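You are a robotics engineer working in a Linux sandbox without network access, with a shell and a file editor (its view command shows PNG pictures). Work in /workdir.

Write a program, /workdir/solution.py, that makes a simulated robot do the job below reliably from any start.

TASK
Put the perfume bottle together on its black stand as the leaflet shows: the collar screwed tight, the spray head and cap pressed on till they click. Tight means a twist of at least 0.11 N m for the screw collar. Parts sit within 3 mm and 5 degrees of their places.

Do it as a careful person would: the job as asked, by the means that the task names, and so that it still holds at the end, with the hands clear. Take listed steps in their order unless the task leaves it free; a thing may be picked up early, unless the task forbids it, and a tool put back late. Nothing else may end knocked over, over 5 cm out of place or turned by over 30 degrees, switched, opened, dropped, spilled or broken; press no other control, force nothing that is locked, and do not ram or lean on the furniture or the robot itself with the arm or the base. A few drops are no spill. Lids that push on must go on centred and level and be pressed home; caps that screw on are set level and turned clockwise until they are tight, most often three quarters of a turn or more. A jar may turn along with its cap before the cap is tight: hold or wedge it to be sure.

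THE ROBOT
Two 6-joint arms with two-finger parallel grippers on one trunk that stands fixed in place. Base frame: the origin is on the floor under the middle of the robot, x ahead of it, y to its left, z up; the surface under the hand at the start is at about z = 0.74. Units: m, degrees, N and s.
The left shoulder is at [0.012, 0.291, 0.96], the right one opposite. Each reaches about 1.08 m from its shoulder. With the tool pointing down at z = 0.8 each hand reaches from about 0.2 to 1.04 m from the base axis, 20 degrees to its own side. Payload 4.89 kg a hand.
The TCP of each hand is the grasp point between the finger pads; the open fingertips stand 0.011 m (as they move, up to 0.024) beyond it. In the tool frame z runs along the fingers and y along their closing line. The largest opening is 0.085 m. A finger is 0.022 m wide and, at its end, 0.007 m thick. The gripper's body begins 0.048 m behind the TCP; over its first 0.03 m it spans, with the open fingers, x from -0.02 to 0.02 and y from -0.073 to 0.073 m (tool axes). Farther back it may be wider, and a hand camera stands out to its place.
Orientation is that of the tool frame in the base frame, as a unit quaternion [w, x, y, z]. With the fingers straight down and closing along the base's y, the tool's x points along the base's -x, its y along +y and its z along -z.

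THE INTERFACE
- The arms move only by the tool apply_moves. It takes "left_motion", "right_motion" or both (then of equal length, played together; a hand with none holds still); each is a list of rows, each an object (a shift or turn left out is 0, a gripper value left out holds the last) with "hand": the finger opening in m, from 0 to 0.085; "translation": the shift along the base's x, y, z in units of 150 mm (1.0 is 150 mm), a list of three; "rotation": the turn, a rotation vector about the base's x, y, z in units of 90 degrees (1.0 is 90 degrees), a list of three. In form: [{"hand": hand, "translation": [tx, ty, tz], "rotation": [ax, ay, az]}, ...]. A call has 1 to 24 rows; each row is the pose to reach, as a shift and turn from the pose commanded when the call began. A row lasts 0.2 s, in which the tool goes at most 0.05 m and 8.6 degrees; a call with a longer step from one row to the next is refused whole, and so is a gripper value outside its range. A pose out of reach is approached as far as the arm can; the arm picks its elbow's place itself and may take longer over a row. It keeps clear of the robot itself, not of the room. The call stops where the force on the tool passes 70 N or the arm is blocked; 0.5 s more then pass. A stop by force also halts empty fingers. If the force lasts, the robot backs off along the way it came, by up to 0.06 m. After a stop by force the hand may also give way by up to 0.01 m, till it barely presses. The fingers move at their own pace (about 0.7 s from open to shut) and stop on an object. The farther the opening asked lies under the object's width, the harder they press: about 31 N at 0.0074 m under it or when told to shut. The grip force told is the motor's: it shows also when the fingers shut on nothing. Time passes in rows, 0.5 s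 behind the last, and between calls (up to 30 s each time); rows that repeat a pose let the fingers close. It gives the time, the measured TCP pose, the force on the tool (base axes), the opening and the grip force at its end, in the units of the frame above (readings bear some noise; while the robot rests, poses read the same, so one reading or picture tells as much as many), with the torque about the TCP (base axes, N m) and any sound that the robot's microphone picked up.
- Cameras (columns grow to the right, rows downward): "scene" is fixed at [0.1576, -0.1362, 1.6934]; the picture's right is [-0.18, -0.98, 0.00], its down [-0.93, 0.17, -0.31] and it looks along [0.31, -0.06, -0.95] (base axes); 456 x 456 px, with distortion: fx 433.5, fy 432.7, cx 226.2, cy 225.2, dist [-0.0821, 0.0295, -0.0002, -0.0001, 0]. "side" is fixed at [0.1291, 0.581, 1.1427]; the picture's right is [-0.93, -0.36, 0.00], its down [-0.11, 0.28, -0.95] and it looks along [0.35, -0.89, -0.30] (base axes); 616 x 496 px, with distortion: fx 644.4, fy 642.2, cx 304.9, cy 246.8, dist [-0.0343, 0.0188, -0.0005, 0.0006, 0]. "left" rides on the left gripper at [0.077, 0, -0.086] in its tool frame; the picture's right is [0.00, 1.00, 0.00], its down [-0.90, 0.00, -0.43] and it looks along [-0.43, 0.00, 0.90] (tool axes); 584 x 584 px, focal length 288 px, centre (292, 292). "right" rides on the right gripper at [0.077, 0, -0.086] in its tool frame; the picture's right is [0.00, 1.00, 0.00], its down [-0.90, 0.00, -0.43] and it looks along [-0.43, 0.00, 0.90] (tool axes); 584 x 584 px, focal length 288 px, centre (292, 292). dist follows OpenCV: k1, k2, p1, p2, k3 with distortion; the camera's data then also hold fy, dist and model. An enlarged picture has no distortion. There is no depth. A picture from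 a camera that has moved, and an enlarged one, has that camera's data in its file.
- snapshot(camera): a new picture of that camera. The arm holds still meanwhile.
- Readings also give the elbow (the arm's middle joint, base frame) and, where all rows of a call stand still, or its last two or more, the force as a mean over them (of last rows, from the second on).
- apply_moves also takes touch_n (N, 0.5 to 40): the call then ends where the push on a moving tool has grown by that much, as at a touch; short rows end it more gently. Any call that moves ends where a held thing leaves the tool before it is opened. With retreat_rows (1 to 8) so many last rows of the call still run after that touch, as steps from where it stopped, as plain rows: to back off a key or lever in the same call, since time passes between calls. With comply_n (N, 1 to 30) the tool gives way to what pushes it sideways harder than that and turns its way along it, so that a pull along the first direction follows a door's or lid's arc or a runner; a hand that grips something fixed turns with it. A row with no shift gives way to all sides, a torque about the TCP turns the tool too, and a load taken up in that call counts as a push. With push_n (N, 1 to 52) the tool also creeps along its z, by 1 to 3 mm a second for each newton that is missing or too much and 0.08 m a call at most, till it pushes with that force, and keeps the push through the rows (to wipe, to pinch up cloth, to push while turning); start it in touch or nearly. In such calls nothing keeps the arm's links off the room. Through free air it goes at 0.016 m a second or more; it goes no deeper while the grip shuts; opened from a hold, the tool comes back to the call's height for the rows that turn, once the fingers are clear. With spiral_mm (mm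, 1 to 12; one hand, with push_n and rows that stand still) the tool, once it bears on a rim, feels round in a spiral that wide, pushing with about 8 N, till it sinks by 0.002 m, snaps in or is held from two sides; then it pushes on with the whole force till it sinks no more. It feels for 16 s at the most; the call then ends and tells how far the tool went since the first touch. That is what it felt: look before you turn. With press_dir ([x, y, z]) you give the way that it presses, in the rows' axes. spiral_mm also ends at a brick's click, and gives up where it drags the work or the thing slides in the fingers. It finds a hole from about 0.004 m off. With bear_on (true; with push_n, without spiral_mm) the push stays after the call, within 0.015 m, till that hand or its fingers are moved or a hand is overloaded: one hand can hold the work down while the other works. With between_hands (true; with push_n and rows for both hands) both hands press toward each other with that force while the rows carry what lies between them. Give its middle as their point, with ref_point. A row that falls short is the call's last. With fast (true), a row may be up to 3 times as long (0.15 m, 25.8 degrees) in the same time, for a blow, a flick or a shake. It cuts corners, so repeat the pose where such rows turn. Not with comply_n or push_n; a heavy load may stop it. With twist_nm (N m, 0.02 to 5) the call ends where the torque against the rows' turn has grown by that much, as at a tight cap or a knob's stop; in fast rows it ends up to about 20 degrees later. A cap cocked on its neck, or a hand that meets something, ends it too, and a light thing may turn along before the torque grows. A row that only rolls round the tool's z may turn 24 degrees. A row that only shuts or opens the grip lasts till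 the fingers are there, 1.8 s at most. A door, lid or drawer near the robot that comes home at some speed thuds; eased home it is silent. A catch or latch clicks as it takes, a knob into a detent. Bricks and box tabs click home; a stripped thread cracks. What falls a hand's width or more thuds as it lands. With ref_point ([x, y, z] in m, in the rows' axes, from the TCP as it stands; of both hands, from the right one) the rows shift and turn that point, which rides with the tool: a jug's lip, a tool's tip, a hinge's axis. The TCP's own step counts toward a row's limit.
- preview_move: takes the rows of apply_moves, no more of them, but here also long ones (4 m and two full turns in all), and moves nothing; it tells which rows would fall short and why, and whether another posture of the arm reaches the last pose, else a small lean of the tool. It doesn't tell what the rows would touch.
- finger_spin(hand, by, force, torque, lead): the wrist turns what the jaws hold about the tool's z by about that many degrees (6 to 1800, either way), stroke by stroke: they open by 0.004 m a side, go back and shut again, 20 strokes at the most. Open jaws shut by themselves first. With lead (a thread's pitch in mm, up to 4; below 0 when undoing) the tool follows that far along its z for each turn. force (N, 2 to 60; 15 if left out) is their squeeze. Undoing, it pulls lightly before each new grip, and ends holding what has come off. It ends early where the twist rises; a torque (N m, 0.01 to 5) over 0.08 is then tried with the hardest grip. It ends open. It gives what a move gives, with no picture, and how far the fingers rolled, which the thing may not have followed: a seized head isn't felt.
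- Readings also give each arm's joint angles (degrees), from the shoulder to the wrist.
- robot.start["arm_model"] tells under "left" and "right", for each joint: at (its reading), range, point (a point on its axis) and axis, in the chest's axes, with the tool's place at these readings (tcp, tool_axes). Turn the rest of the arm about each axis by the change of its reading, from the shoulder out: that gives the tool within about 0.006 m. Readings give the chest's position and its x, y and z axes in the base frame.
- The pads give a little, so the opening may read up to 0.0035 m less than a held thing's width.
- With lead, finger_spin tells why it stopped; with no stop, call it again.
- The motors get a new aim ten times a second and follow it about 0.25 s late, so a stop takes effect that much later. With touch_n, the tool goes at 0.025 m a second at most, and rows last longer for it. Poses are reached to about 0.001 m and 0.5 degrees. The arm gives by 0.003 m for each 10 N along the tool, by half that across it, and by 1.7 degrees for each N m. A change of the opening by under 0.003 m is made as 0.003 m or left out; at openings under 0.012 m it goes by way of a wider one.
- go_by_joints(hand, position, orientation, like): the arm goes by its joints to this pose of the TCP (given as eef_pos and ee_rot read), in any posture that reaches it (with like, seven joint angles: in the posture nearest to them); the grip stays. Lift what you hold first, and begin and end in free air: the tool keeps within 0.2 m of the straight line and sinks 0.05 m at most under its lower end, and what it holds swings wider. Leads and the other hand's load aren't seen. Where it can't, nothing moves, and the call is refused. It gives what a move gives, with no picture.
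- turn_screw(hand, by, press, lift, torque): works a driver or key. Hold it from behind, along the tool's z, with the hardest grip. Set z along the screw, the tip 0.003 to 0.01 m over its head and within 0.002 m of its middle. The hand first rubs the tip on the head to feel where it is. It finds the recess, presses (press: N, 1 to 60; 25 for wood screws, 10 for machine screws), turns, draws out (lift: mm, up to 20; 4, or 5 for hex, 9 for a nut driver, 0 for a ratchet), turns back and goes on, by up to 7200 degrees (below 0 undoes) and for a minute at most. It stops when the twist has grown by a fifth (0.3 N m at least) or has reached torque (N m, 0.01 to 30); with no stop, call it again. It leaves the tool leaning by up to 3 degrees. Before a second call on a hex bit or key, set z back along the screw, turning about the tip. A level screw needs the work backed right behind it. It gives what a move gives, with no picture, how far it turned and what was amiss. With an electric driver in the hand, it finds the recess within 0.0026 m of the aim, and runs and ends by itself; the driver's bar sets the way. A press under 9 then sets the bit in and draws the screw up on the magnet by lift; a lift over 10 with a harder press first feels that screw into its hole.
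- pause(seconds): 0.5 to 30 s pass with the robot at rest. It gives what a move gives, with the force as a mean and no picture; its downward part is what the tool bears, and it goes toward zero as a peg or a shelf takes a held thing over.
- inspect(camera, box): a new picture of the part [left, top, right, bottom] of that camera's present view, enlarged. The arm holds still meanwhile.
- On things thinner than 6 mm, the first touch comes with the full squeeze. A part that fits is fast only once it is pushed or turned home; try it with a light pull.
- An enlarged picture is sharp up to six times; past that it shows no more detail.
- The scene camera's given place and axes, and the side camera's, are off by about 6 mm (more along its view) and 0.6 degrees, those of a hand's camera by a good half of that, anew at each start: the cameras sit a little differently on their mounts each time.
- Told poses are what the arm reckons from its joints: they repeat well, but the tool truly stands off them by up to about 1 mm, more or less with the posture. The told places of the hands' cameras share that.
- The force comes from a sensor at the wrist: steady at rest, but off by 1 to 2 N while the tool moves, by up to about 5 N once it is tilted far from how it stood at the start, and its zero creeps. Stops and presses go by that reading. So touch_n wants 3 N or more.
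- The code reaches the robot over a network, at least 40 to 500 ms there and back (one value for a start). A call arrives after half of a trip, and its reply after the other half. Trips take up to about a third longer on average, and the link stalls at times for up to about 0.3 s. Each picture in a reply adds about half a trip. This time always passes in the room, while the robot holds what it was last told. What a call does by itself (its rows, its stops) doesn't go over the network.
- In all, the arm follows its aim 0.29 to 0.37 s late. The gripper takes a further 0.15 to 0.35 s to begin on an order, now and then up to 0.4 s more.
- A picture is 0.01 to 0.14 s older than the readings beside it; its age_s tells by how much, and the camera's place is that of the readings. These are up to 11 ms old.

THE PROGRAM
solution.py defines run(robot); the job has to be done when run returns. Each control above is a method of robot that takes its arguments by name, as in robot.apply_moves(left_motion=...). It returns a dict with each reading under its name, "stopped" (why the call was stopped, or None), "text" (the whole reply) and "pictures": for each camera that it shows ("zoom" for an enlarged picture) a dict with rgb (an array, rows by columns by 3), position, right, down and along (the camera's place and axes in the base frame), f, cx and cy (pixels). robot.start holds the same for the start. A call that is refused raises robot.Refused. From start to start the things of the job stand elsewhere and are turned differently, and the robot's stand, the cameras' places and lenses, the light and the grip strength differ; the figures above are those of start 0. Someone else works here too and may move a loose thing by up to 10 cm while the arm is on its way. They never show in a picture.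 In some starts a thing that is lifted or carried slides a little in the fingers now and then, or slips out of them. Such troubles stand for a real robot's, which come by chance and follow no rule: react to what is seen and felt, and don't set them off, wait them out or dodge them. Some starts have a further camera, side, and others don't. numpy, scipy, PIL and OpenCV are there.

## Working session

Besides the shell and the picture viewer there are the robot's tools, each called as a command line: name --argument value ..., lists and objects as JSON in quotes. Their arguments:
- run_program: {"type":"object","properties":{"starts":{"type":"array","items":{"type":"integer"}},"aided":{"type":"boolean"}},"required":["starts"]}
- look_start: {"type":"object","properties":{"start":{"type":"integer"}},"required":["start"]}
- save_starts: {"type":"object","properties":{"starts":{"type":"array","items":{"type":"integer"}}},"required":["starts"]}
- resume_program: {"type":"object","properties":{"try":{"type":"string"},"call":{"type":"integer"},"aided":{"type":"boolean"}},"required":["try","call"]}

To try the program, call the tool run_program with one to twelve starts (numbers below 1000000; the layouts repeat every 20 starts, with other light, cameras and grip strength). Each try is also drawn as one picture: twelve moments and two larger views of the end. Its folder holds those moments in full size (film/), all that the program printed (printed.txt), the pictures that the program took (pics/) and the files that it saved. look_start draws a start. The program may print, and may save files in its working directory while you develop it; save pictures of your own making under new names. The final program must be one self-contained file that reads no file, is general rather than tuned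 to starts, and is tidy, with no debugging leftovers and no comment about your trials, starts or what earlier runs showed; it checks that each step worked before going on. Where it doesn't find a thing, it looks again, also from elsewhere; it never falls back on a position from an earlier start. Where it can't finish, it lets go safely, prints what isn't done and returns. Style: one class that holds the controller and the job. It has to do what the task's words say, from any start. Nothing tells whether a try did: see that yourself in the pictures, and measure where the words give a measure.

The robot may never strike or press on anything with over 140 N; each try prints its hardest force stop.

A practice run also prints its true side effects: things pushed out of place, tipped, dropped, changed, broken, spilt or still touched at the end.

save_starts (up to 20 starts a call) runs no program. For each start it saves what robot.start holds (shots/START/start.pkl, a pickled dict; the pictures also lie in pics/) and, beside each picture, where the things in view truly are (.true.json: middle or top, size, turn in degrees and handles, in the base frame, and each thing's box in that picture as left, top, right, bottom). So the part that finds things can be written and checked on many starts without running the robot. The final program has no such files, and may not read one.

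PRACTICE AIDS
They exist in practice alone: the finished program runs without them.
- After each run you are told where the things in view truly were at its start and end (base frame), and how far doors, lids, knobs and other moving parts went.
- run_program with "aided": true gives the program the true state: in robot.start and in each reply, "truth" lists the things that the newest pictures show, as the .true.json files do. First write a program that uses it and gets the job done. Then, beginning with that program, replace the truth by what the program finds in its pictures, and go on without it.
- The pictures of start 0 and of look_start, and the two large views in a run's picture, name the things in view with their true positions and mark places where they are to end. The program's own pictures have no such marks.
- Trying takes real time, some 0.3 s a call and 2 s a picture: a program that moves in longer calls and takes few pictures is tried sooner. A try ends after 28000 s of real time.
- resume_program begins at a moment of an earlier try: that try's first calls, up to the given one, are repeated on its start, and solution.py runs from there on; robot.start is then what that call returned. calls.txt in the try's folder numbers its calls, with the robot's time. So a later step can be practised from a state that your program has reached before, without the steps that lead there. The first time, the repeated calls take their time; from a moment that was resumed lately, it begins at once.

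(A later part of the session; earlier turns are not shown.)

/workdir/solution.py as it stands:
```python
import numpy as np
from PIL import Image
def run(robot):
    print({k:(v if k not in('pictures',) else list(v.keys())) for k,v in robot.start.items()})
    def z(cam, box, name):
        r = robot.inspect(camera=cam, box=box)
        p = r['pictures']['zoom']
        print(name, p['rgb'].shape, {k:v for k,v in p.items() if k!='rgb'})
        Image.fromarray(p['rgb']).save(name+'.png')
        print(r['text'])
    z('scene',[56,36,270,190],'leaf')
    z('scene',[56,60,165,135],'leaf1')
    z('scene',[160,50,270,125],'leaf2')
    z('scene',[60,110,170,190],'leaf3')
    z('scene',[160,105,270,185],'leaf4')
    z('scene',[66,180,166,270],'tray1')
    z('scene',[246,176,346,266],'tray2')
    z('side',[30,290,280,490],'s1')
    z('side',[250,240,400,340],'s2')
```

View /workdir/runs/003_start1/pics/000_side.png

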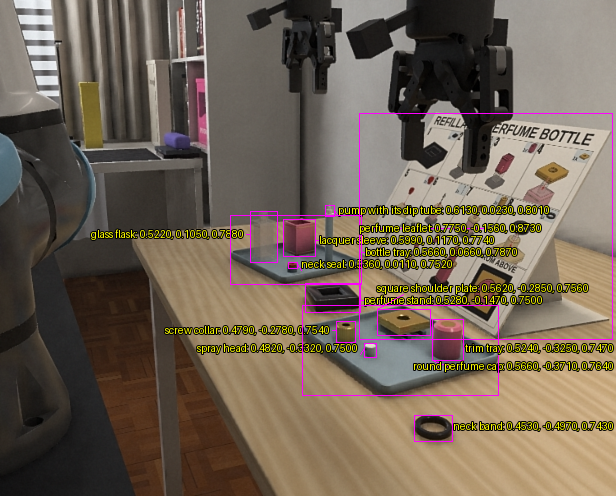

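```bash
mkdir -p /workdir/dev && cd /workdir/dev && cat > base0.py <<'EOF'
import numpy as np, pickle, time
from scipy.spatial.transform import Rotation as Rot
from PIL import Image
DOWN = Rot.from_quat([0,1,0,0])
def down(yaw, pitch=0, roll=0):
    return Rot.from_euler('z', yaw, degrees=True)*Rot.from_euler('y', pitch, degrees=True)*Rot.from_euler('x', roll, degrees=True)*DOWN
class B:
    def __init__(s, robot):
        s.r=robot; s.s=robot.start; s.n=0; s.T={}
        s.upd(robot.start)
    def upd(s, r):
        if 'left_eef_pos' in r: s.s=r
        for t in r.get('truth') or []: s.T[t['name']]=t
        return r
    def pos(s,h): return np.array(s.s[h+'_eef_pos'])
    def rot(s,h):
        q=s.s[h+'_ee_rot']; return Rot.from_quat([q[1],q[2],q[3],q[0]])
    def show(s,h,tag=''):
        r=s.s
        print(tag, 't',r['t'], r[h+'_eef_pos'], np.round((s.rot(h)*DOWN.inv()).as_rotvec(degrees=True),2), 'F',r[h+'_force'],'M',r[h+'_moment'],'o',r[h+'_opening'],r[h+'_gripper_force'], r['stopped'], [l for l in r['text'].split('\n') if not l.startswith(('left_','right_','chest','t:'))])
    def move(s,h,p=None,R=None,o=None,step=0.04,hold=0,**kw):
        p0,R0=s.pos(h),s.rot(h)
        d=np.zeros(3) if p is None else np.array(p)-p0
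        w=np.zeros(3) if R is None else (R*R0.inv()).as_rotvec(degrees=True)
        n=max(1,int(np.ceil(max(np.linalg.norm(d)/step,np.linalg.norm(w)/8))))
        done=0
        while done<n:
            m=min(24-hold,n-done)
            rows=[dict(translation=list(d*(i+1)/n/0.15),rotation=list(w*(i+1)/n/90)) for i in range(m)]
            if o is not None:
                for x in rows: x['hand']=o
            rows+=[rows[-1]]*hold
            r=s.upd(s.r.apply_moves(**{h+'_motion':rows},**kw))
            done+=m
            if r['stopped']: break
        return r
    def rel(s,h,d,**kw): return s.move(h,s.pos(h)+d,**kw)
    def grip(s,h,o): return s.upd(s.r.apply_moves(**{h+'_motion':[dict(hand=o)]}))
    def save(s,name,p,h=None):
        d=dict(p)
        d['state']={k:v for k,v in s.s.items() if k not in('pictures','text')}
        d['cam']=h
        Image.fromarray(d.pop('rgb')).save(name+'.png')
        pickle.dump(d,open(name+'.pkl','wb'))
    def snap(s,h,name):
        r=s.upd(s.r.snapshot(camera=h)); s.save(name,r['pictures'][h],h); return r['pictures'][h]
    def campose(s,h):
        if h in('left','right'):
            R=s.rot(h); p=s.pos(h)+R.apply([0.077,0,-0.086])
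            return p,R.apply([[0,1,0],[-0.902,0,-0.4317],[-0.4317,0,0.902]]),288,292,292
        c=s.r.start['pictures'][h]
        return c['position'],np.array([c['right'],c['down'],c['along']]),c['f'],c['cx'],c['cy']
    def zoom(s,h,P,rad,name):
        p,A,f,cx,cy=s.campose(h); v=A@(np.array(P)-p); u=f*v[:2]/v[2]+[cx,cy]; w=f*rad/v[2]
        box=[int(u[0]-w),int(u[1]-w),int(u[0]+w),int(u[1]+w)]
        r=s.upd(s.r.inspect(camera=h,box=box)); s.save(name,r['pictures']['zoom'],h); return r['pictures']['zoom']
EOF
cat > e1.py <<'EOF'
def run(robot):
    b=B(robot)
    S=np.array(b.T['perfume stand']['centre'])+[0,0,0.01]
    h='left'
    t0=time.time()
    r=b.move(h,S+[0.0,0,0.14],down(0)); print(r['text'], r.keys(), r['pictures'].keys(), time.time()-t0)
    b.show(h)
    k=0
    for yaw,pitch,roll,dz,dx in [(0,0,0,0.14,0.0),(0,0,0,0.05,0),(0,0,0,0.14,0.04),(45,0,0,0.14,0),(90,0,0,0.14,0),(-45,0,0,0.14,0),(-90,0,0,0.14,0),(0,-20,0,0.14,0),(0,20,0,0.14,0),(0,0,20,0.14,0),(0,0,-20,0.14,0)]:
        t0=time.time()
        b.move(h,S+[dx,0,dz],down(yaw,pitch,roll),hold=1); b.show(h,f'{yaw} {pitch} {roll} {S+[dx,0,dz]}')
        t1=time.time()
        b.snap(h,f'w{k}'); t2=time.time()
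        b.zoom(h,S,0.05,f'z{k}'); k+=1
        print(t1-t0,t2-t1,time.time()-t2, b.s['t'])
    b.move(h,S+[0,0,0.14],down(0))
    for n in ['neck seal','pump with its dip tube','glass flask','lacquer sleeve']:
        t=b.T[n]; P=np.array(t['centre']); P[2]=t['foot_top_z'][1]
        b.move(h,[P[0],P[1],0.89],down(t['yaw']+90),hold=1); b.show(h,n)
        b.zoom(h,P,max(t['size'][0]*0.9,0.02),n.split()[-1])
        b.snap(h,n.split()[-1]+'_w')
    h='right'
    for n in ['square shoulder plate','screw collar','spray head','neck band','round perfume cap']:
        t=b.T[n]; P=np.array(t['centre']); P[2]=t['foot_top_z'][1]
        b.move(h,[P[0],P[1],0.82],down(t['yaw']+90),hold=1); b.show(h,n)
        b.zoom(h,P,max(t['size'][0]*0.9,0.02),n.split()[-1])
        b.snap(h,n.split()[-1]+'_w')
EOF
cat base0.py e1.py > ../solution.py
```

```text
(no output)
```

run_program --starts '[0]' --aided true

```text
start 0: the program ran to its end; ended at 55 s after 62 calls; force stops 0; side effects: none; picture: runs/004_start0/film.png
truly, at the start (base frame, m): perfume stand middle [0.501, -0.118, 0.75], turned -111.0 degrees; glass flask middle [0.484, 0.107, 0.788], turned -98.0 degrees; lacquer sleeve middle [0.561, 0.096, 0.774], turned -98.0 degrees; square shoulder plate middle [0.509, -0.331, 0.756], turned -104.0 degrees; neck seal middle [0.471, 0.013, 0.752], turned -98.0 degrees; pump with its dip tube middle [0.548, 0.002, 0.801], turned -98.0 degrees; neck band middle [0.408, -0.401, 0.747], turned -104.0 degrees; screw collar middle [0.432, -0.299, 0.754], turned -104.0 degrees; spray head middle [0.419, -0.352, 0.75], turned -104.0 degrees; round perfume cap middle [0.488, -0.414, 0.764], turned -104.0 degrees; bottle tray middle [0.516, 0.057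, 0.787], turned -98.0 degrees; perfume leaflet middle [0.723, -0.124, 0.873], turned -90.0 degrees; trim tray middle [0.461, -0.358, 0.747], turned -104.0 degrees
truly, at the end (base frame, m): perfume stand middle [0.501, -0.118, 0.75], turned -111.0 degrees; glass flask middle [0.484, 0.107, 0.788], turned -98.0 degrees; lacquer sleeve middle [0.561, 0.096, 0.774], turned -98.0 degrees; square shoulder plate middle [0.509, -0.331, 0.756], turned -104.0 degrees; neck seal middle [0.471, 0.013, 0.752], turned -98.0 degrees; pump with its dip tube middle [0.548, 0.002, 0.801], turned -98.0 degrees; neck band middle [0.408, -0.401, 0.747], turned -104.0 degrees; screw collar middle [0.432, -0.299, 0.754], turned -104.0 degrees; spray head middle [0.419, -0.352, 0.75], turned -104.0 degrees; round perfume cap middle [0.488, -0.414, 0.764], turned -104.0 degrees; trim tray middle [0.461, -0.358, 0.747], turned -104.0 degrees; bottle tray middle [0.516, 0.057, 0.787], turned -98.0 degrees; perfume leaflet middle [0.723, -0.124, 0.873], turned -90.0 degrees; blue lead middle [0.535, -0.776, 0.742]; blue plug middle [0.643, -0.752, 0.745], turned -96.0 degrees; purple pyjama top middle [0.838, -0.587, 0.784], its own corners (two of the hem, then the upper outer ends) [[0.932, -0.589, 0.743], [0.825, -0.605, 0.742], [0.931, -0.467, 0.752], [0.9, -0.653, 0.741]], the middle of its top edge [0.731, -0.545, 0.744], 12% lying open
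0, 0.8, 0.0] M [-0.08, 0.01, 0.02] o 0.0851 0.0 None ["left joints allow a turn about the tool's z of: [210.0, -140.0]"]
4.383226633071899 0.9106736183166504 1.2669715881347656 28.0
0 0 20 [ 0.501 -0.118  0.9  ] t 30.4 [0.5012, -0.1182, 0.9001] [20.04 -0.35 -0.23] F [0.9, 0.0, -0.7] M [0.02, 0.16, 0.03] o 0.0851 0.2 None ["left joints allow a turn about the tool's z of: [220.0, -120.0]"]
3.220144748687744 1.162313461303711 1.2569618225097656 30.4
0 0 -20 [ 0.501 -0.118  0.9  ] t 33.1 [0.5005, -0.118, 0.8994] [-19.92   0.23   0.12] F [-0.9, 0.3, 0.5] M [-0.01, -0.14, 0.05] o 0.0851 0.1 None ["left joints allow a turn about the tool's z of: [210.0, -140.0]"]
3.306065797805786 0.8495290279388428 1.2472505569458008 33.1
neck seal t 36.9 [0.4713, 0.0128, 0.8898] [ 0.11  0.11 -8.26] F [-0.1, 0.6, 0.0] M [-0.08, -0.01, 0.0] o 0.0851 0.2 None ["left joints allow a turn about the tool's z of: [190.0, -150.0]"]
pump with its dip tube t 38.9 [0.5481, 0.0023, 0.8894] [ 0.11  0.11 -7.68] F [0.0, 0.1, -0.3] M [-0.04, 0.01, -0.01] o 0.0851 0.1 None ["left joints allow a turn about the tool's z of: [190.0, -150.0]"]
glass flask t 41.3 [0.4837, 0.1068, 0.8905] [-0.34 -0.23 -8.15] F [0.1, -0.1, -0.4] M [-0.01, 0.02, -0.01] o 0.0851 0.0 None ["left joints allow a turn about the tool's z of: [180.0, -160.0]"]
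lacquer sleeve t 43.3 [0.5612, 0.0963, 0.8894] [ 0.23  0.11 -7.91] F [-0.1, -0.2, 0.2] M [0.0, -0.01, -0.01] o 0.0851 0.1 None ["left joints allow a turn about the tool's z of: [180.0, -160.0]"]
square shoulder plate t 46.3 [0.5089, -0.3308, 0.8197] [  0.     0.   -14.01] F [0.1, -0.2, 0.1] M [0.03, 0.0, 0.01] o 0.0851 0.0 None ["right joints allow a turn about the tool's z of: [160.0, -180.0]"]
screw collar t 48.6 [0.4325, -0.2991, 0.8204] [  0.    -0.11 -14.14] F [0.1, -0.5, 0.4] M [0.07, 0.01, -0.01] o 0.0851 0.0 None ["right joints allow a turn about the tool's z of: [160.0, -180.0]"]
spray head t 50.6 [0.4186, -0.352, 0.82] [  0.     0.   -14.01] F [-0.1, 0.2, -0.2] M [-0.03, -0.01, 0.01] o 0.0851 0.0 None ["right joints allow a turn about the tool's z of: [170.0, -170.0]"]
neck band t 52.7 [0.4082, -0.4007, 0.8199] [  0.     0.   -14.14] F [-0.1, -0.2, -0.1] M [0.02, -0.01, 0.01] o 0.0851 0.2 None ["right joints allow a turn about the tool's z of: [180.0, -170.0]"]
round perfume cap t 55.0 [0.4876, -0.4143, 0.8198] [  0.     0.   -13.44] F [-0.3, -0.2, -0.3] M [0.01, -0.04, 0.0] o 0.0851 0.1 None ["right joints allow a turn about the tool's z of: [170.0, -170.0]"]
```

```bash
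cd /workdir/runs/004_start0; cut -c1-400 printed.txt | head -60; ls pics | head -20; cat > /workdir/dev/mont.py <<'EOF'
import sys
from PIL import Image, ImageDraw
out,cols,size=sys.argv[1],int(sys.argv[2]),int(sys.argv[3]); fs=sys.argv[4:]
rows=(len(fs)+cols-1)//cols
W=Image.new('RGB',(cols*size,rows*size))
for i,f in enumerate(fs):
    m=Image.open(f).convert('RGB'); k=size/max(m.size); m=m.resize((int(m.size[0]*k),int(m.size[1]*k)),Image.LANCZOS)
    ImageDraw.Draw(m).text((3,3),'/'.join(f.split('/')[-2:]),fill=(0,255,0))
    W.paste(m,((i%cols)*size,(i//cols)*size))
W.save(out)
EOF
python3 /workdir/dev/mont.py /tmp/a.png 3 584 seal.png tube.png flask.png sleeve.png plate.png collar.png head.png band.png cap.png; python3 /workdir/dev/mont.py /tmp/b.png 3 584 z0.png z1.png z2.png z4.png z7.png z8.png w0.png w1.png w4.png
```

```text
t: 2.0
left_eef_pos: [0.5007, -0.118, 0.8996]
left_ee_rot: [0.0, 0.0, 1.0, 0.001]
left_force: [0.0, 0.3, -0.3]
left_moment: [-0.06, 0.02, -0.01]
left_opening: 0.0851
left_gripper_force: 0.1
left_joint angles: [39.6, 33.1, 0.0, 83.3, 116.3, 90.0, 39.6]
left_elbow: [0.2339, 0.2669, 1.316]
right_eef_pos: [0.5259, -0.3646, 1.0675]
right_ee_rot: [0.0, 0.001, 1.0, 0.0]
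right_force: [-0.1, 0.1, 0.0]
right_moment: [0.0, -0.02, -0.01]
right_opening: 0.0851
right_gripper_force: 0.1
right_joint angles: [-9.8, -4.7, 0.0, 105.6, 100.9, 90.0, -9.8]
right_elbow: [0.0269, -0.407, 1.384]
left joints allow a turn about the tool's z of: [210.0, -130.0]
chest position: [-0.0002, -0.0002, 0.9601]
chest axes: [[1.0, -0.0001, 0.0], [0.0001, 1.0, 0.0001], [0.0, -0.0001, 1.0]] dict_keys(['stopped', 'text', 't', 'left_eef_pos', 'left_ee_rot', 'left_force', 'left_moment', 'left_opening', 'left_gripper_force', 'left_joint angles', 'left_elbow', 'right_eef_pos', 'right_ee_rot', 'right_force', 'right_moment', 'right_opening', 'right_gripper_force', 'right_joint angles', 'right_elbow', "left joints 
 t 2.0 [0.5007, -0.118, 0.8996] [0.11 0.   0.  ] F [0.0, 0.3, -0.3] M [-0.06, 0.02, -0.01] o 0.0851 0.1 None ["left joints allow a turn about the tool's z of: [210.0, -130.0]"]
0 0 0 [ 0.501 -0.118  0.9  ] t 3.1 [0.5009, -0.1178, 0.9005] [0.   0.11 0.  ] F [0.5, 0.3, -0.3] M [-0.05, 0.08, -0.01] o 0.0851 0.1 None ["left joints allow a turn about the tool's z of: [210.0, -130.0]"]
2.062234878540039 1.0646121501922607 1.6399364471435547 3.1
0 0 0 [ 0.501 -0.118  0.81 ] t 5.4 [0.5014, -0.118, 0.81] [0.   0.11 0.  ] F [0.4, -0.2, -0.1] M [0.02, 0.06, 0.01] o 0.0851 0.3 None ["left joints allow a turn about the tool's z of: [210.0, -130.0]"]
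2.432318925857544 1.069037914276123 1.2384445667266846 5.4
0 0 0 [ 0.541 -0.118  0.9  ] t 7.6 [0.5407, -0.1174, 0.8998] [0.   0.11 0.  ] F [-0.1, -0.3, -0.2] M [0.04, 0.0, -0.02] o 0.0851 0.0 None ["left joints allow a turn about the tool's z of: [210.0, -130.0]"]
2.806596040725708 0.8508708477020264 1.203110694885254 7.6
45 0 0 [ 0.501 -0.118  0.9  ] t 10.4 [0.5016, -0.1187, 0.8999] [-0.12 -0.35 44.92] F [0.7, 0.0, -0.1] M [0.0, 0.11, -0.02] o 0.0851 0.0 None ["left joints allow a turn about the tool's z of: [260.0, -90.0]"]
4.6702635288238525 1.3444914817810059 1.4763519763946533 10.4
90 0 0 [ 0.501 -0.118  0.9  ] t 13.3 [0.501, -0.1176, 0.9001] [ 0.25  0.25 90.16] F [-0.3, 0.1, 0.0] M [-0.02, -0.04, 0.0] o 0.0851 0.0 None ["left joints allow a turn about the tool's z of: [300.0, -40.0]"]
4.315263271331787 0.9917330741882324 1.324554681777954 13.3
-45 0 0 [ 0.501 -0.118  0.9  ] t 18.4 [0.5009, -0.1178, 0.9003] [  0.     0.   -45.18] F [0.2, -0.1, -0.2] M [0.0, 0.04, -0.02] o 0.0851 0.2 None ["left joints allow a turn about the tool's z of: [170.0, -180.0]"]
7.498483419418335 1.1591401100158691 1.0734302997589111 18.4
-90 0 0 [ 0.501 -0.118  0.9  ] t 21.3 [0.501, -0.1179, 0.8998] [  0.   0. -90.] F [-0.3, 0.1, 0.0] M [-0.03, -0.03, -0.01] o 0.0851 0.0 None ["left joints allow a turn about the tool's z of: [120.0, -220.0]"]
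3.4857161045074463 0.795767068862915 0.9912168979644775 21.3
0 -20 0 [ 0.501 -0.118  0.9  ] t 25.2 [0.501, -0.1188, 0.8998] [ -0.35 -20.04   0.  ] F [-0.7, -0.3, -0.9] M [0.01, -0.14, 0.02] o 0.0851 0.1 None ["left joints allow a turn about the tool's z of: [210.0, -130.0]"]
5.852277517318726 1.0713062286376953 1.357348918914795 25.2
0 20 0 [ 0.501 -0.118  0.9  ] t 28.0 [0.5009, -0.1177, 0.9005] [ 0.   20.28  0.  ] F [0.0, 0.8, 0.0] M [-0.08, 0.01, 0.02] o 0.0851 0.0 None ["left joints allow a turn about the tool's z of: [210.0, -140.0]"]
4.383226633071899 0.9106736183166504 1.2669715881347656 28.0
0 0 20 [ 0.501 -0.118  0.9  ] t 30.4 [0.5012, -0.1182, 0.9001] [20.04 -0.35 -0.23] F [0.9, 0.0, -0.7] M [0.02, 0.16, 0.03] o 0.0851 0.2 None ["left joints allow a turn about the tool's z of: [220.0, -120.0]"]
3.220144748687744 1.162313461303711 1.2569618225097656 30.4
0 0 -20 [ 0.501 -0.118  0.9  ] t 33.1 [0.5005, -0.118, 0.8994] [-19.92   0.23   0.12] F [-0.9, 0.3, 0.5] M [-0.01, -0.14, 0.05] o 0.0851 0.1 None ["left joints allow a turn about the tool's z of: [210.0, -140.0]"]
3.306065797805786 0.8495290279388428 1.2472505569458008 33.1
neck seal t 36.9 [0.4713, 0.0128, 0.8898] [ 0.11  0.11 -8.26] F [-0.1, 0.6, 0.0] M [-0.08, -0.01, 0.0] o 0.0851 0.2 None ["left joints allow a turn about the tool's z of: [190.0, -150.0]"]
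pump with its dip tube t 38.9 [0.5481, 0.0023, 0.8894] [ 0.11  0.11 -7.68] F [0.0, 0.1, -0.3] M [-0.04, 0.01, -0.01] o 0.0851 0.1 None ["left joints allow a turn about the tool's z of: [190.0, -150.0]"]
glass flask t 41.3 [0.4837, 0.1068, 0.8905] [-0.34 -0.23 -8.15] F [0.1, -0.1, -0.4] M [-0.01, 0.02, -0.01] o 0.0851 0.0 None ["left joints allow a turn about the tool's z of: [180.0, -160.0]"]
lacquer sleeve t 43.3 [0.5612, 0.0963, 0.8894] [ 0.23  0.11 -7.91] F [-0.1, -0.2, 0.2] M [0.0, -0.01, -0.01] o 0.0851 0.1 None ["left joints allow a turn about the tool's z of: [180.0, -160.0]"]
square shoulder plate t 46.3 [0.5089, -0.3308, 0.8197] [  0.     0.   -14.01] F [0.1, -0.2, 0.1] M [0.03, 0.0, 0.01] o 0.0851 0.0 None ["right joints allow a turn about the tool's z of: [160.0, -180.0]"]
screw collar t 48.6 [0.4325, -0.2991, 0.8204] [  0.    -0.11 -14.14] F [0.1, -0.5, 0.4] M [0.07, 0.01, -0.01] o 0.0851 0.0 None ["right joints allow a turn about the tool's z of: [160.0, -180.0]"]
spray head t 50.6 [0.4186, -0.352, 0.82] [  0.     0.   -14.01] F [-0.1, 0.2, -0.2] M [-0.03, -0.01, 0.01] o 0.0851 0.0 None ["right joints allow a turn about the tool's z of: [170.0, -170.0]"]
neck band t 52.7 [0.4082, -0.4007, 0.8199] [  0.     0.   -14.14] F [-0.1, -0.2, -0.1] M [0.02, -0.01, 0.01] o 0.0851 0.2 None ["right joints allow a turn about the tool's z of: [180.0, -170.0]"]
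round perfume cap t 55.0 [0.4876, -0.4143, 0.8198] [  0.     0.   -13.44] F [-0.3, -0.2, -0.3] M [0.01, -0.04, 0.0] o 0.0851 0.1 None ["right joints allow a turn about the tool's z of: [170.0, -170.0]"]
000_left.json
000_left.png
000_right.json
000_right.png
000_scene.json
000_scene.png
000_side.json
000_side.png
003_left.json
003_left.png
004_zoom.json
004_zoom.png
007_left.json
007_left.png
008_zoom.json
008_zoom.png
010_left.json
010_left.png
011_zoom.json
011_zoom.png
```

View /tmp/a.png

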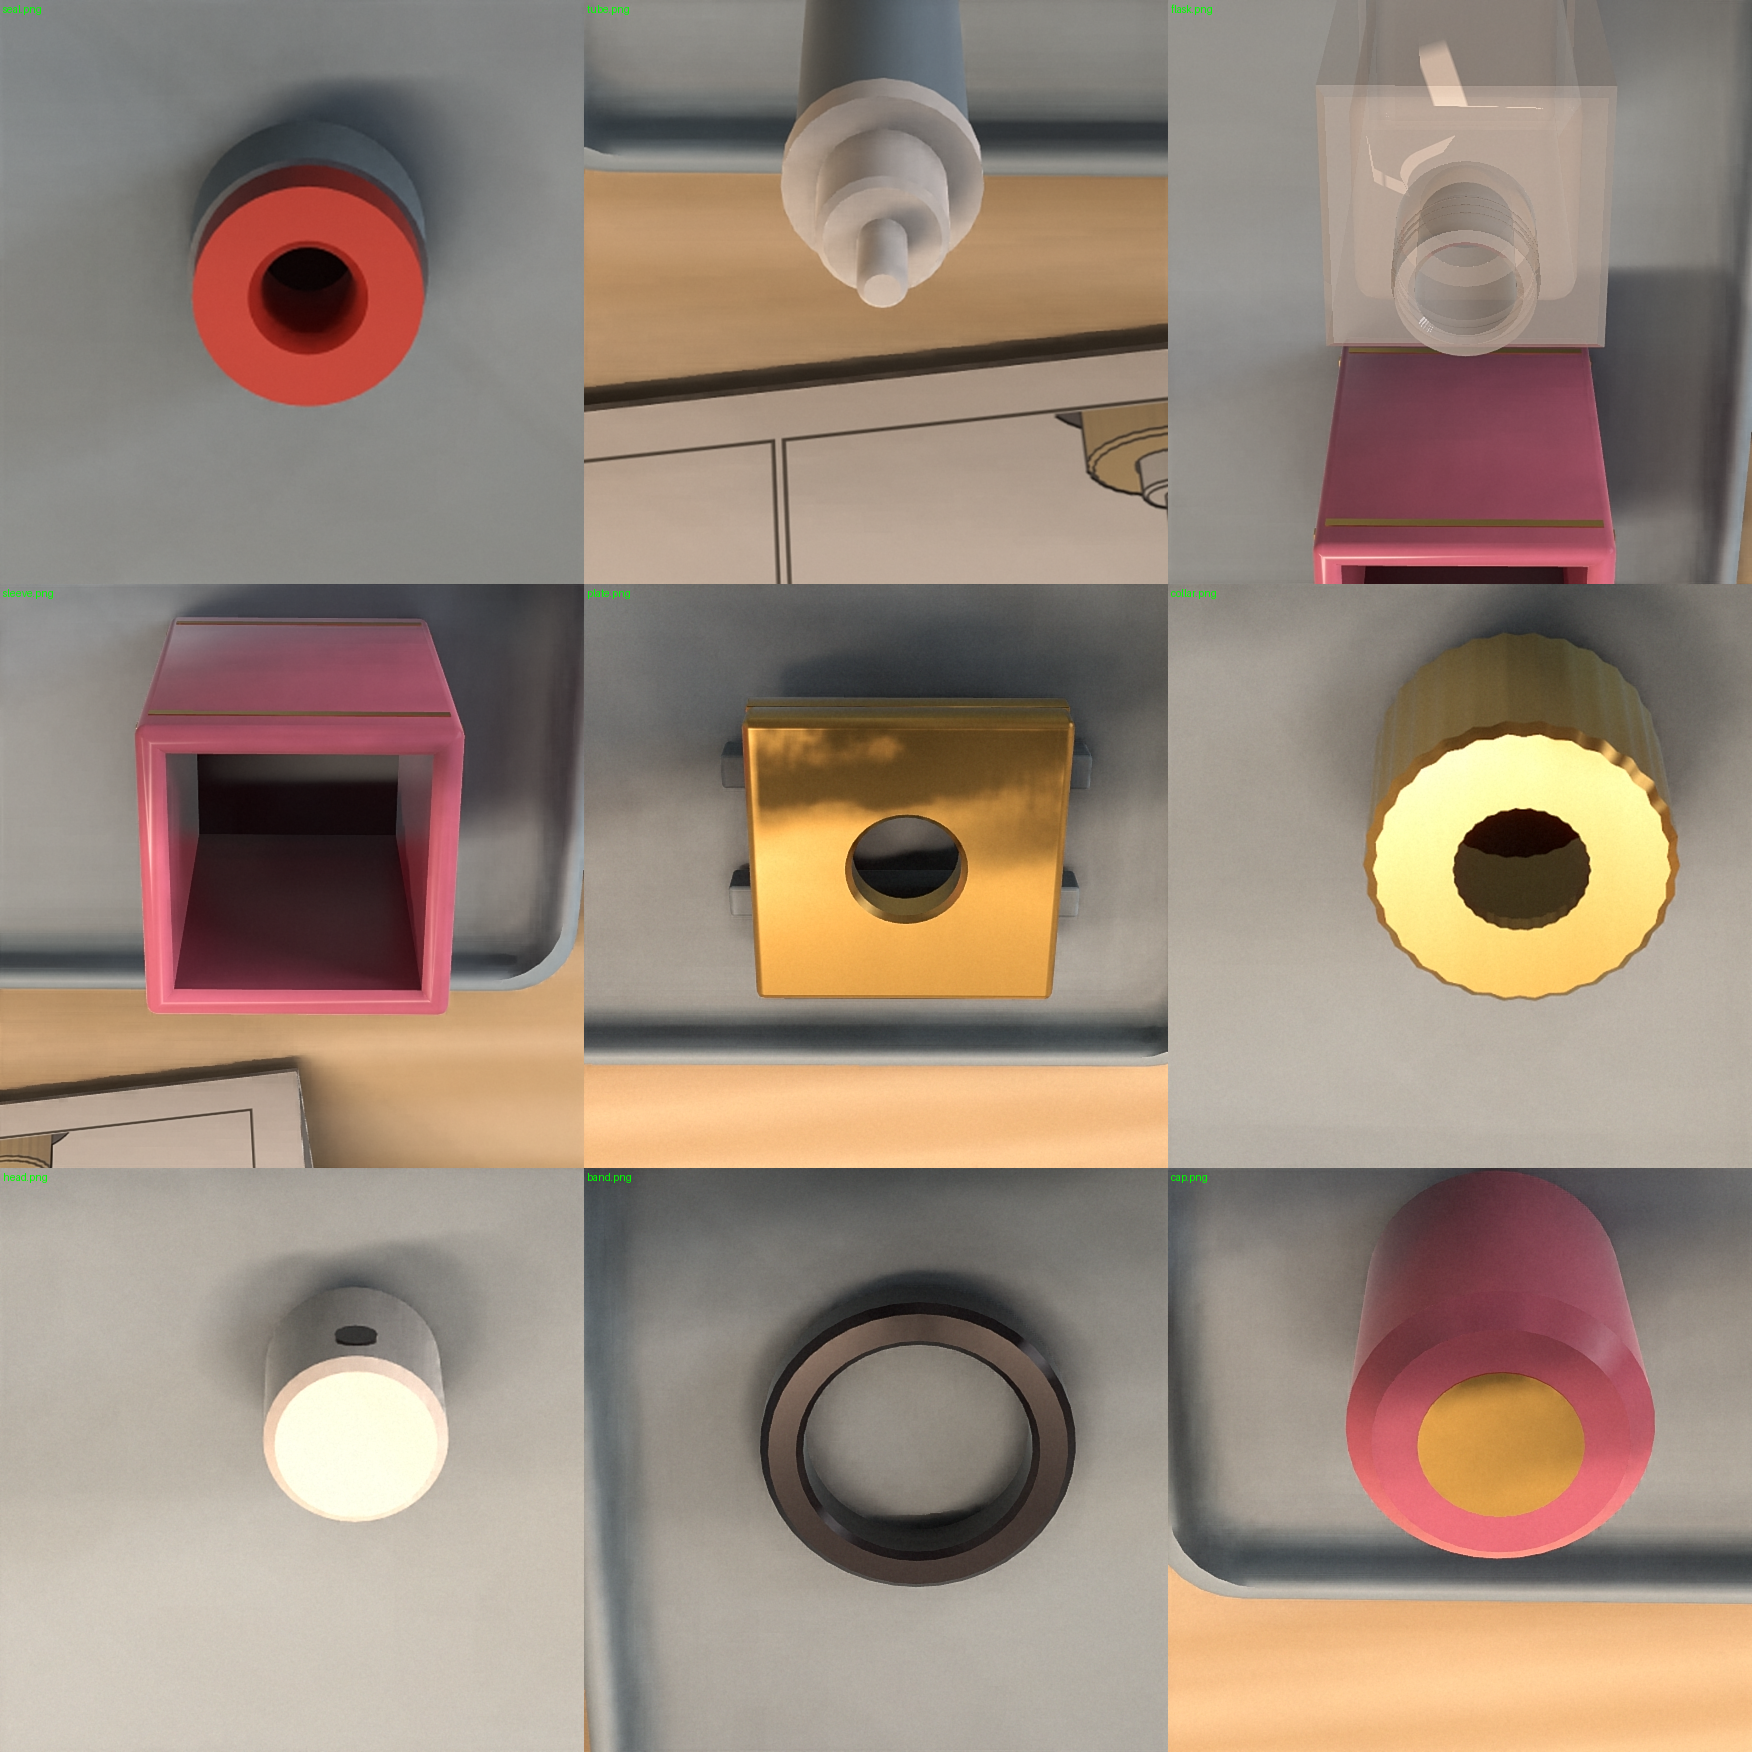

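View /tmp/b.png

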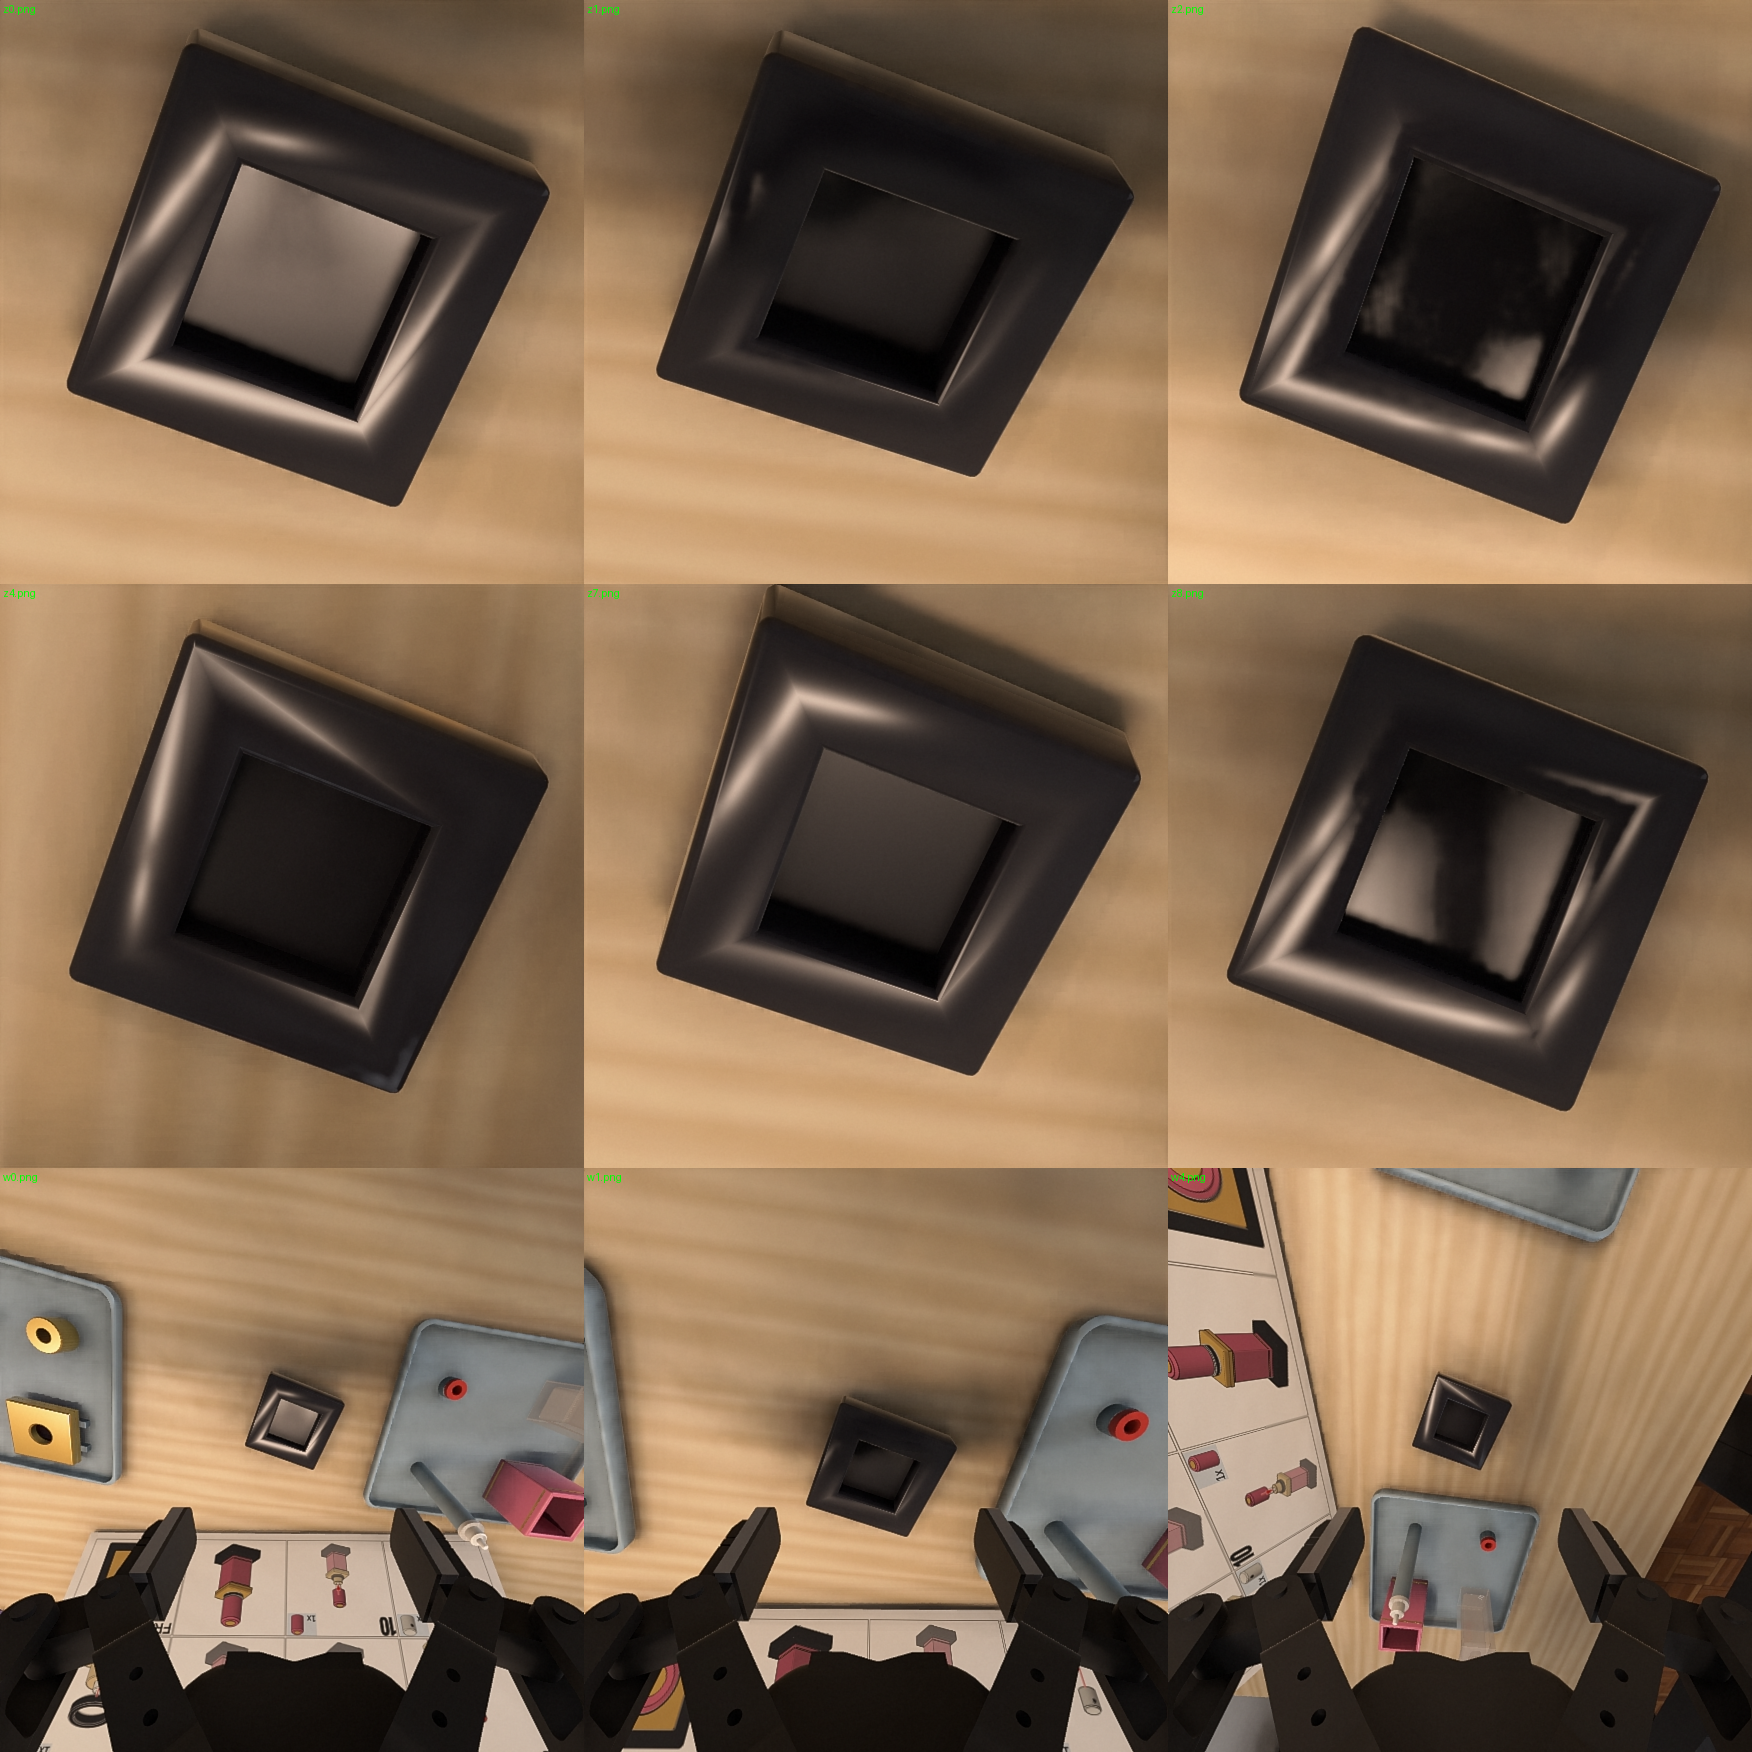

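```bash
cd /workdir/dev && cat > e2.py <<'EOF'
def ext(o): return (np.sqrt(57.15**2-(o*500-5)**2)-43.1+10.3)/1000
def run(robot):
    b=B(robot)
    T={k:dict(v) for k,v in b.T.items()}
    def one(h,n,w,tip,lift,V,mid,rad):
        t=T[n]; P=np.array(t['centre']); R=down(t['yaw']+90); k=n.split()[-1]
        z=tip+ext(w)
        b.move(h,[P[0],P[1],0.93],R,o=w+0.016)
        b.move(h,[P[0],P[1],z+0.01],R); b.move(h,[P[0],P[1],z],R,hold=1); b.show(h,k+' at')
        b.zoom('side',[P[0],P[1],tip],0.035,k+'_pre')
        b.grip(h,max(0,w-0.008)); b.show(h,k+' gripped')
        p0=b.pos(h)
        b.zoom('side',[P[0],P[1],tip],0.035,k+'_grip')
        b.move(h,[p0[0],p0[1],z+lift],R,step=0.01); b.show(h,k+' lifted')
        b.move(h,[p0[0],p0[1],max(0.95,z+lift)],R)
        b.zoom(h,b.pos(h)+[0,0,-ext(w)+0.005],0.035,k+'_hand')
        b.move(h,V,down(-70)); 
        b.zoom('side',b.pos(h)+b.rot(h).apply([0,0,mid]),rad,k+'_side')
        R2=Rot.from_euler('z',20,degrees=True)*Rot.from_euler('x',65,degrees=True)*down(-90)
        b.move(h,V,R2); b.show(h,k+' tilted')
        b.zoom('side',b.pos(h)+b.rot(h).apply([0,0,mid]),rad,k+'_under')
        b.move(h,V,down(-70))
        b.move(h,[p0[0],p0[1],max(0.95,z+lift)],R)
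        b.move(h,[p0[0],p0[1],z+lift],R)
        b.move(h,[p0[0],p0[1],z+0.001],R,step=0.01,touch_n=6); b.show(h,k+' back')
        b.grip(h,w+0.016)
        b.move(h,[p0[0],p0[1],0.93],R)
    V=[0.36,0.12,1.03]
    one('left','glass flask',0.034,0.795,0.02,V,0.03,0.055)
    one('left','lacquer sleeve',0.043,0.785,0.02,V,0.04,0.045)
    one('left','neck seal',0.016,0.7545,0.02,V,0.025,0.03)
    one('left','pump with its dip tube',0.010,0.8365,0.11,V,0.06,0.06)
    b.move('left',[0.55,0.40,1.0],down(0))
    V=[0.36,0.1,1.03]
    one('right','square shoulder plate',0.05,0.7525,0.02,V,0.02,0.04)
    one('right','screw collar',0.025,0.750,0.02,V,0.025,0.03)
    one('right','spray head',0.013,0.747,0.02,V,0.025,0.03)
    one('right','round perfume cap',0.034,0.76,0.02,V,0.025,0.035)
    one('right','neck band',0.036,0.7455,0.02,V,0.025,0.03)
EOF
cat base0.py e2.py > ../solution.py
```

```text
(no output)
```

run_program --starts '[0]' --aided true

```text
start 0: the program ran to its end; ended at 253 s after 172 calls; force stops 0; side effects: none; picture: runs/005_start0/film.png
truly, at the start (base frame, m): perfume stand middle [0.501, -0.118, 0.75], turned -111.0 degrees; glass flask middle [0.484, 0.107, 0.788], turned -98.0 degrees; lacquer sleeve middle [0.561, 0.096, 0.774], turned -98.0 degrees; square shoulder plate middle [0.509, -0.331, 0.756], turned -104.0 degrees; neck seal middle [0.471, 0.013, 0.752], turned -98.0 degrees; pump with its dip tube middle [0.548, 0.002, 0.801], turned -98.0 degrees; neck band middle [0.408, -0.401, 0.747], turned -104.0 degrees; screw collar middle [0.432, -0.299, 0.754], turned -104.0 degrees; spray head middle [0.419, -0.352, 0.75], turned -104.0 degrees; round perfume cap middle [0.488, -0.414, 0.764], turned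 -104.0 degrees; bottle tray middle [0.516, 0.057, 0.787], turned -98.0 degrees; perfume leaflet middle [0.723, -0.124, 0.873], turned -90.0 degrees; trim tray middle [0.461, -0.358, 0.747], turned -104.0 degrees
truly, at the end (base frame, m): perfume stand middle [0.501, -0.118, 0.75], turned -111.0 degrees; glass flask middle [0.483, 0.107, 0.788], turned -98.0 degrees; lacquer sleeve middle [0.558, 0.094, 0.774], turned -98.0 degrees; square shoulder plate middle [0.508, -0.331, 0.756], turned -104.0 degrees; neck seal middle [0.47, 0.013, 0.752], turned -98.0 degrees; pump with its dip tube middle [0.548, 0.003, 0.801], turned -98.0 degrees; neck band middle [0.408, -0.401, 0.747], turned -105.0 degrees; screw collar middle [0.432, -0.299, 0.754], turned -104.0 degrees; spray head middle [0.419, -0.352, 0.75], turned -106.0 degrees; round perfume cap middle [0.488, -0.413, 0.764], turned -105.0 degrees; trim tray middle [0.461, -0.358, 0.747], turned -104.0 degrees; perfume leaflet middle [0.723, -0.124, 0.873], turned -90.0 degrees; bottle tray middle [0.516, 0.057, 0.787], turned -98.0 degrees; blue lead middle [0.535, -0.776, 0.742]
911] [ -0.11  -0.11 -13.67] F [-0.1, -0.2, -0.1] M [0.02, -0.02, 0.0] o 0.0127 23.5 None ["right joints allow a turn about the tool's z of: [170.0, -170.0]"]
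head tilted t 182.8 [0.36, 0.0996, 1.0308] [ 39.32  56.61 -62.12] F [2.6, 0.5, -1.2] M [0.16, 0.22, 0.3] o 0.0127 23.6 None ["right joints allow a turn about the tool's z of: [70.0, -270.0]"]
head back t 192.1 [0.4189, -0.352, 0.7741] [  0.11   0.   -13.89] F [-0.7, -1.5, 6.0] M [-0.02, -0.01, 0.02] o 0.0127 24.2 None ["right joints allow a turn about the tool's z of: [170.0, -170.0]"]
cap at t 199.5 [0.4884, -0.414, 0.7832] [  0.    -0.11 -13.89] F [0.1, -0.2, 0.5] M [0.01, 0.01, 0.02] o 0.05 0.1 None ["right joints allow a turn about the tool's z of: [170.0, -170.0]"]
cap gripped t 201.8 [0.4884, -0.414, 0.7834] [  0.    -0.11 -13.89] F [-0.4, -0.4, 0.6] M [0.05, -0.06, 0.02] o 0.034 30.3 None ["right joints allow a turn about the tool's z of: [170.0, -170.0]"]
cap lifted t 203.4 [0.4882, -0.4139, 0.8022] [ -0.11   0.23 -13.89] F [-0.1, 0.1, -0.1] M [-0.02, -0.03, 0.01] o 0.034 30.6 None ["right joints allow a turn about the tool's z of: [170.0, -170.0]"]
cap tilted t 211.6 [0.3608, 0.0995, 1.0307] [ 39.72  56.5  -61.89] F [2.6, 0.1, -1.6] M [0.16, 0.22, 0.29] o 0.034 30.3 None ["right joints allow a turn about the tool's z of: [70.0, -270.0]"]
cap back t 221.1 [0.4883, -0.4143, 0.7845] [  0.23  -0.11 -14.14] F [-0.4, -0.5, 0.0] M [0.05, -0.06, 0.01] o 0.034 30.0 None ["right joints allow a turn about the tool's z of: [170.0, -170.0]"]
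band at t 228.2 [0.408, -0.4012, 0.7683] [ -0.23  -0.11 -14.25] F [-0.5, 0.0, 1.6] M [-0.01, -0.09, 0.02] o 0.0528 0.3 None ["right joints allow a turn about the tool's z of: [180.0, -170.0]"]
band gripped t 230.7 [0.4083, -0.4012, 0.7693] [ -0.11  -0.11 -13.55] F [-1.5, -2.4, 3.8] M [-0.1, -0.07, 0.0] o 0.0359 30.2 None ["right joints allow a turn about the tool's z of: [180.0, -170.0]"]
band lifted t 232.2 [0.4081, -0.4011, 0.7871] [ -0.11  -0.11 -14.14] F [0.0, -0.3, -0.3] M [0.02, -0.01, 0.0] o 0.0359 30.1 None ["right joints allow a turn about the tool's z of: [180.0, -170.0]"]
band tilted t 240.5 [0.3605, 0.0993, 1.0307] [ 39.85  56.25 -62.02] F [2.6, 0.4, -1.6] M [0.18, 0.22, 0.28] o 0.0359 29.8 None ["right joints allow a turn about the tool's z of: [70.0, -270.0]"]
band back t 250.0 [0.4079, -0.4013, 0.7695] [  0.     0.11 -14.25] F [-0.4, -0.1, 0.3] M [0.01, -0.07, 0.02] o 0.0359 30.1 None ["right joints allow a turn about the tool's z of: [180.0, -170.0]"]
```

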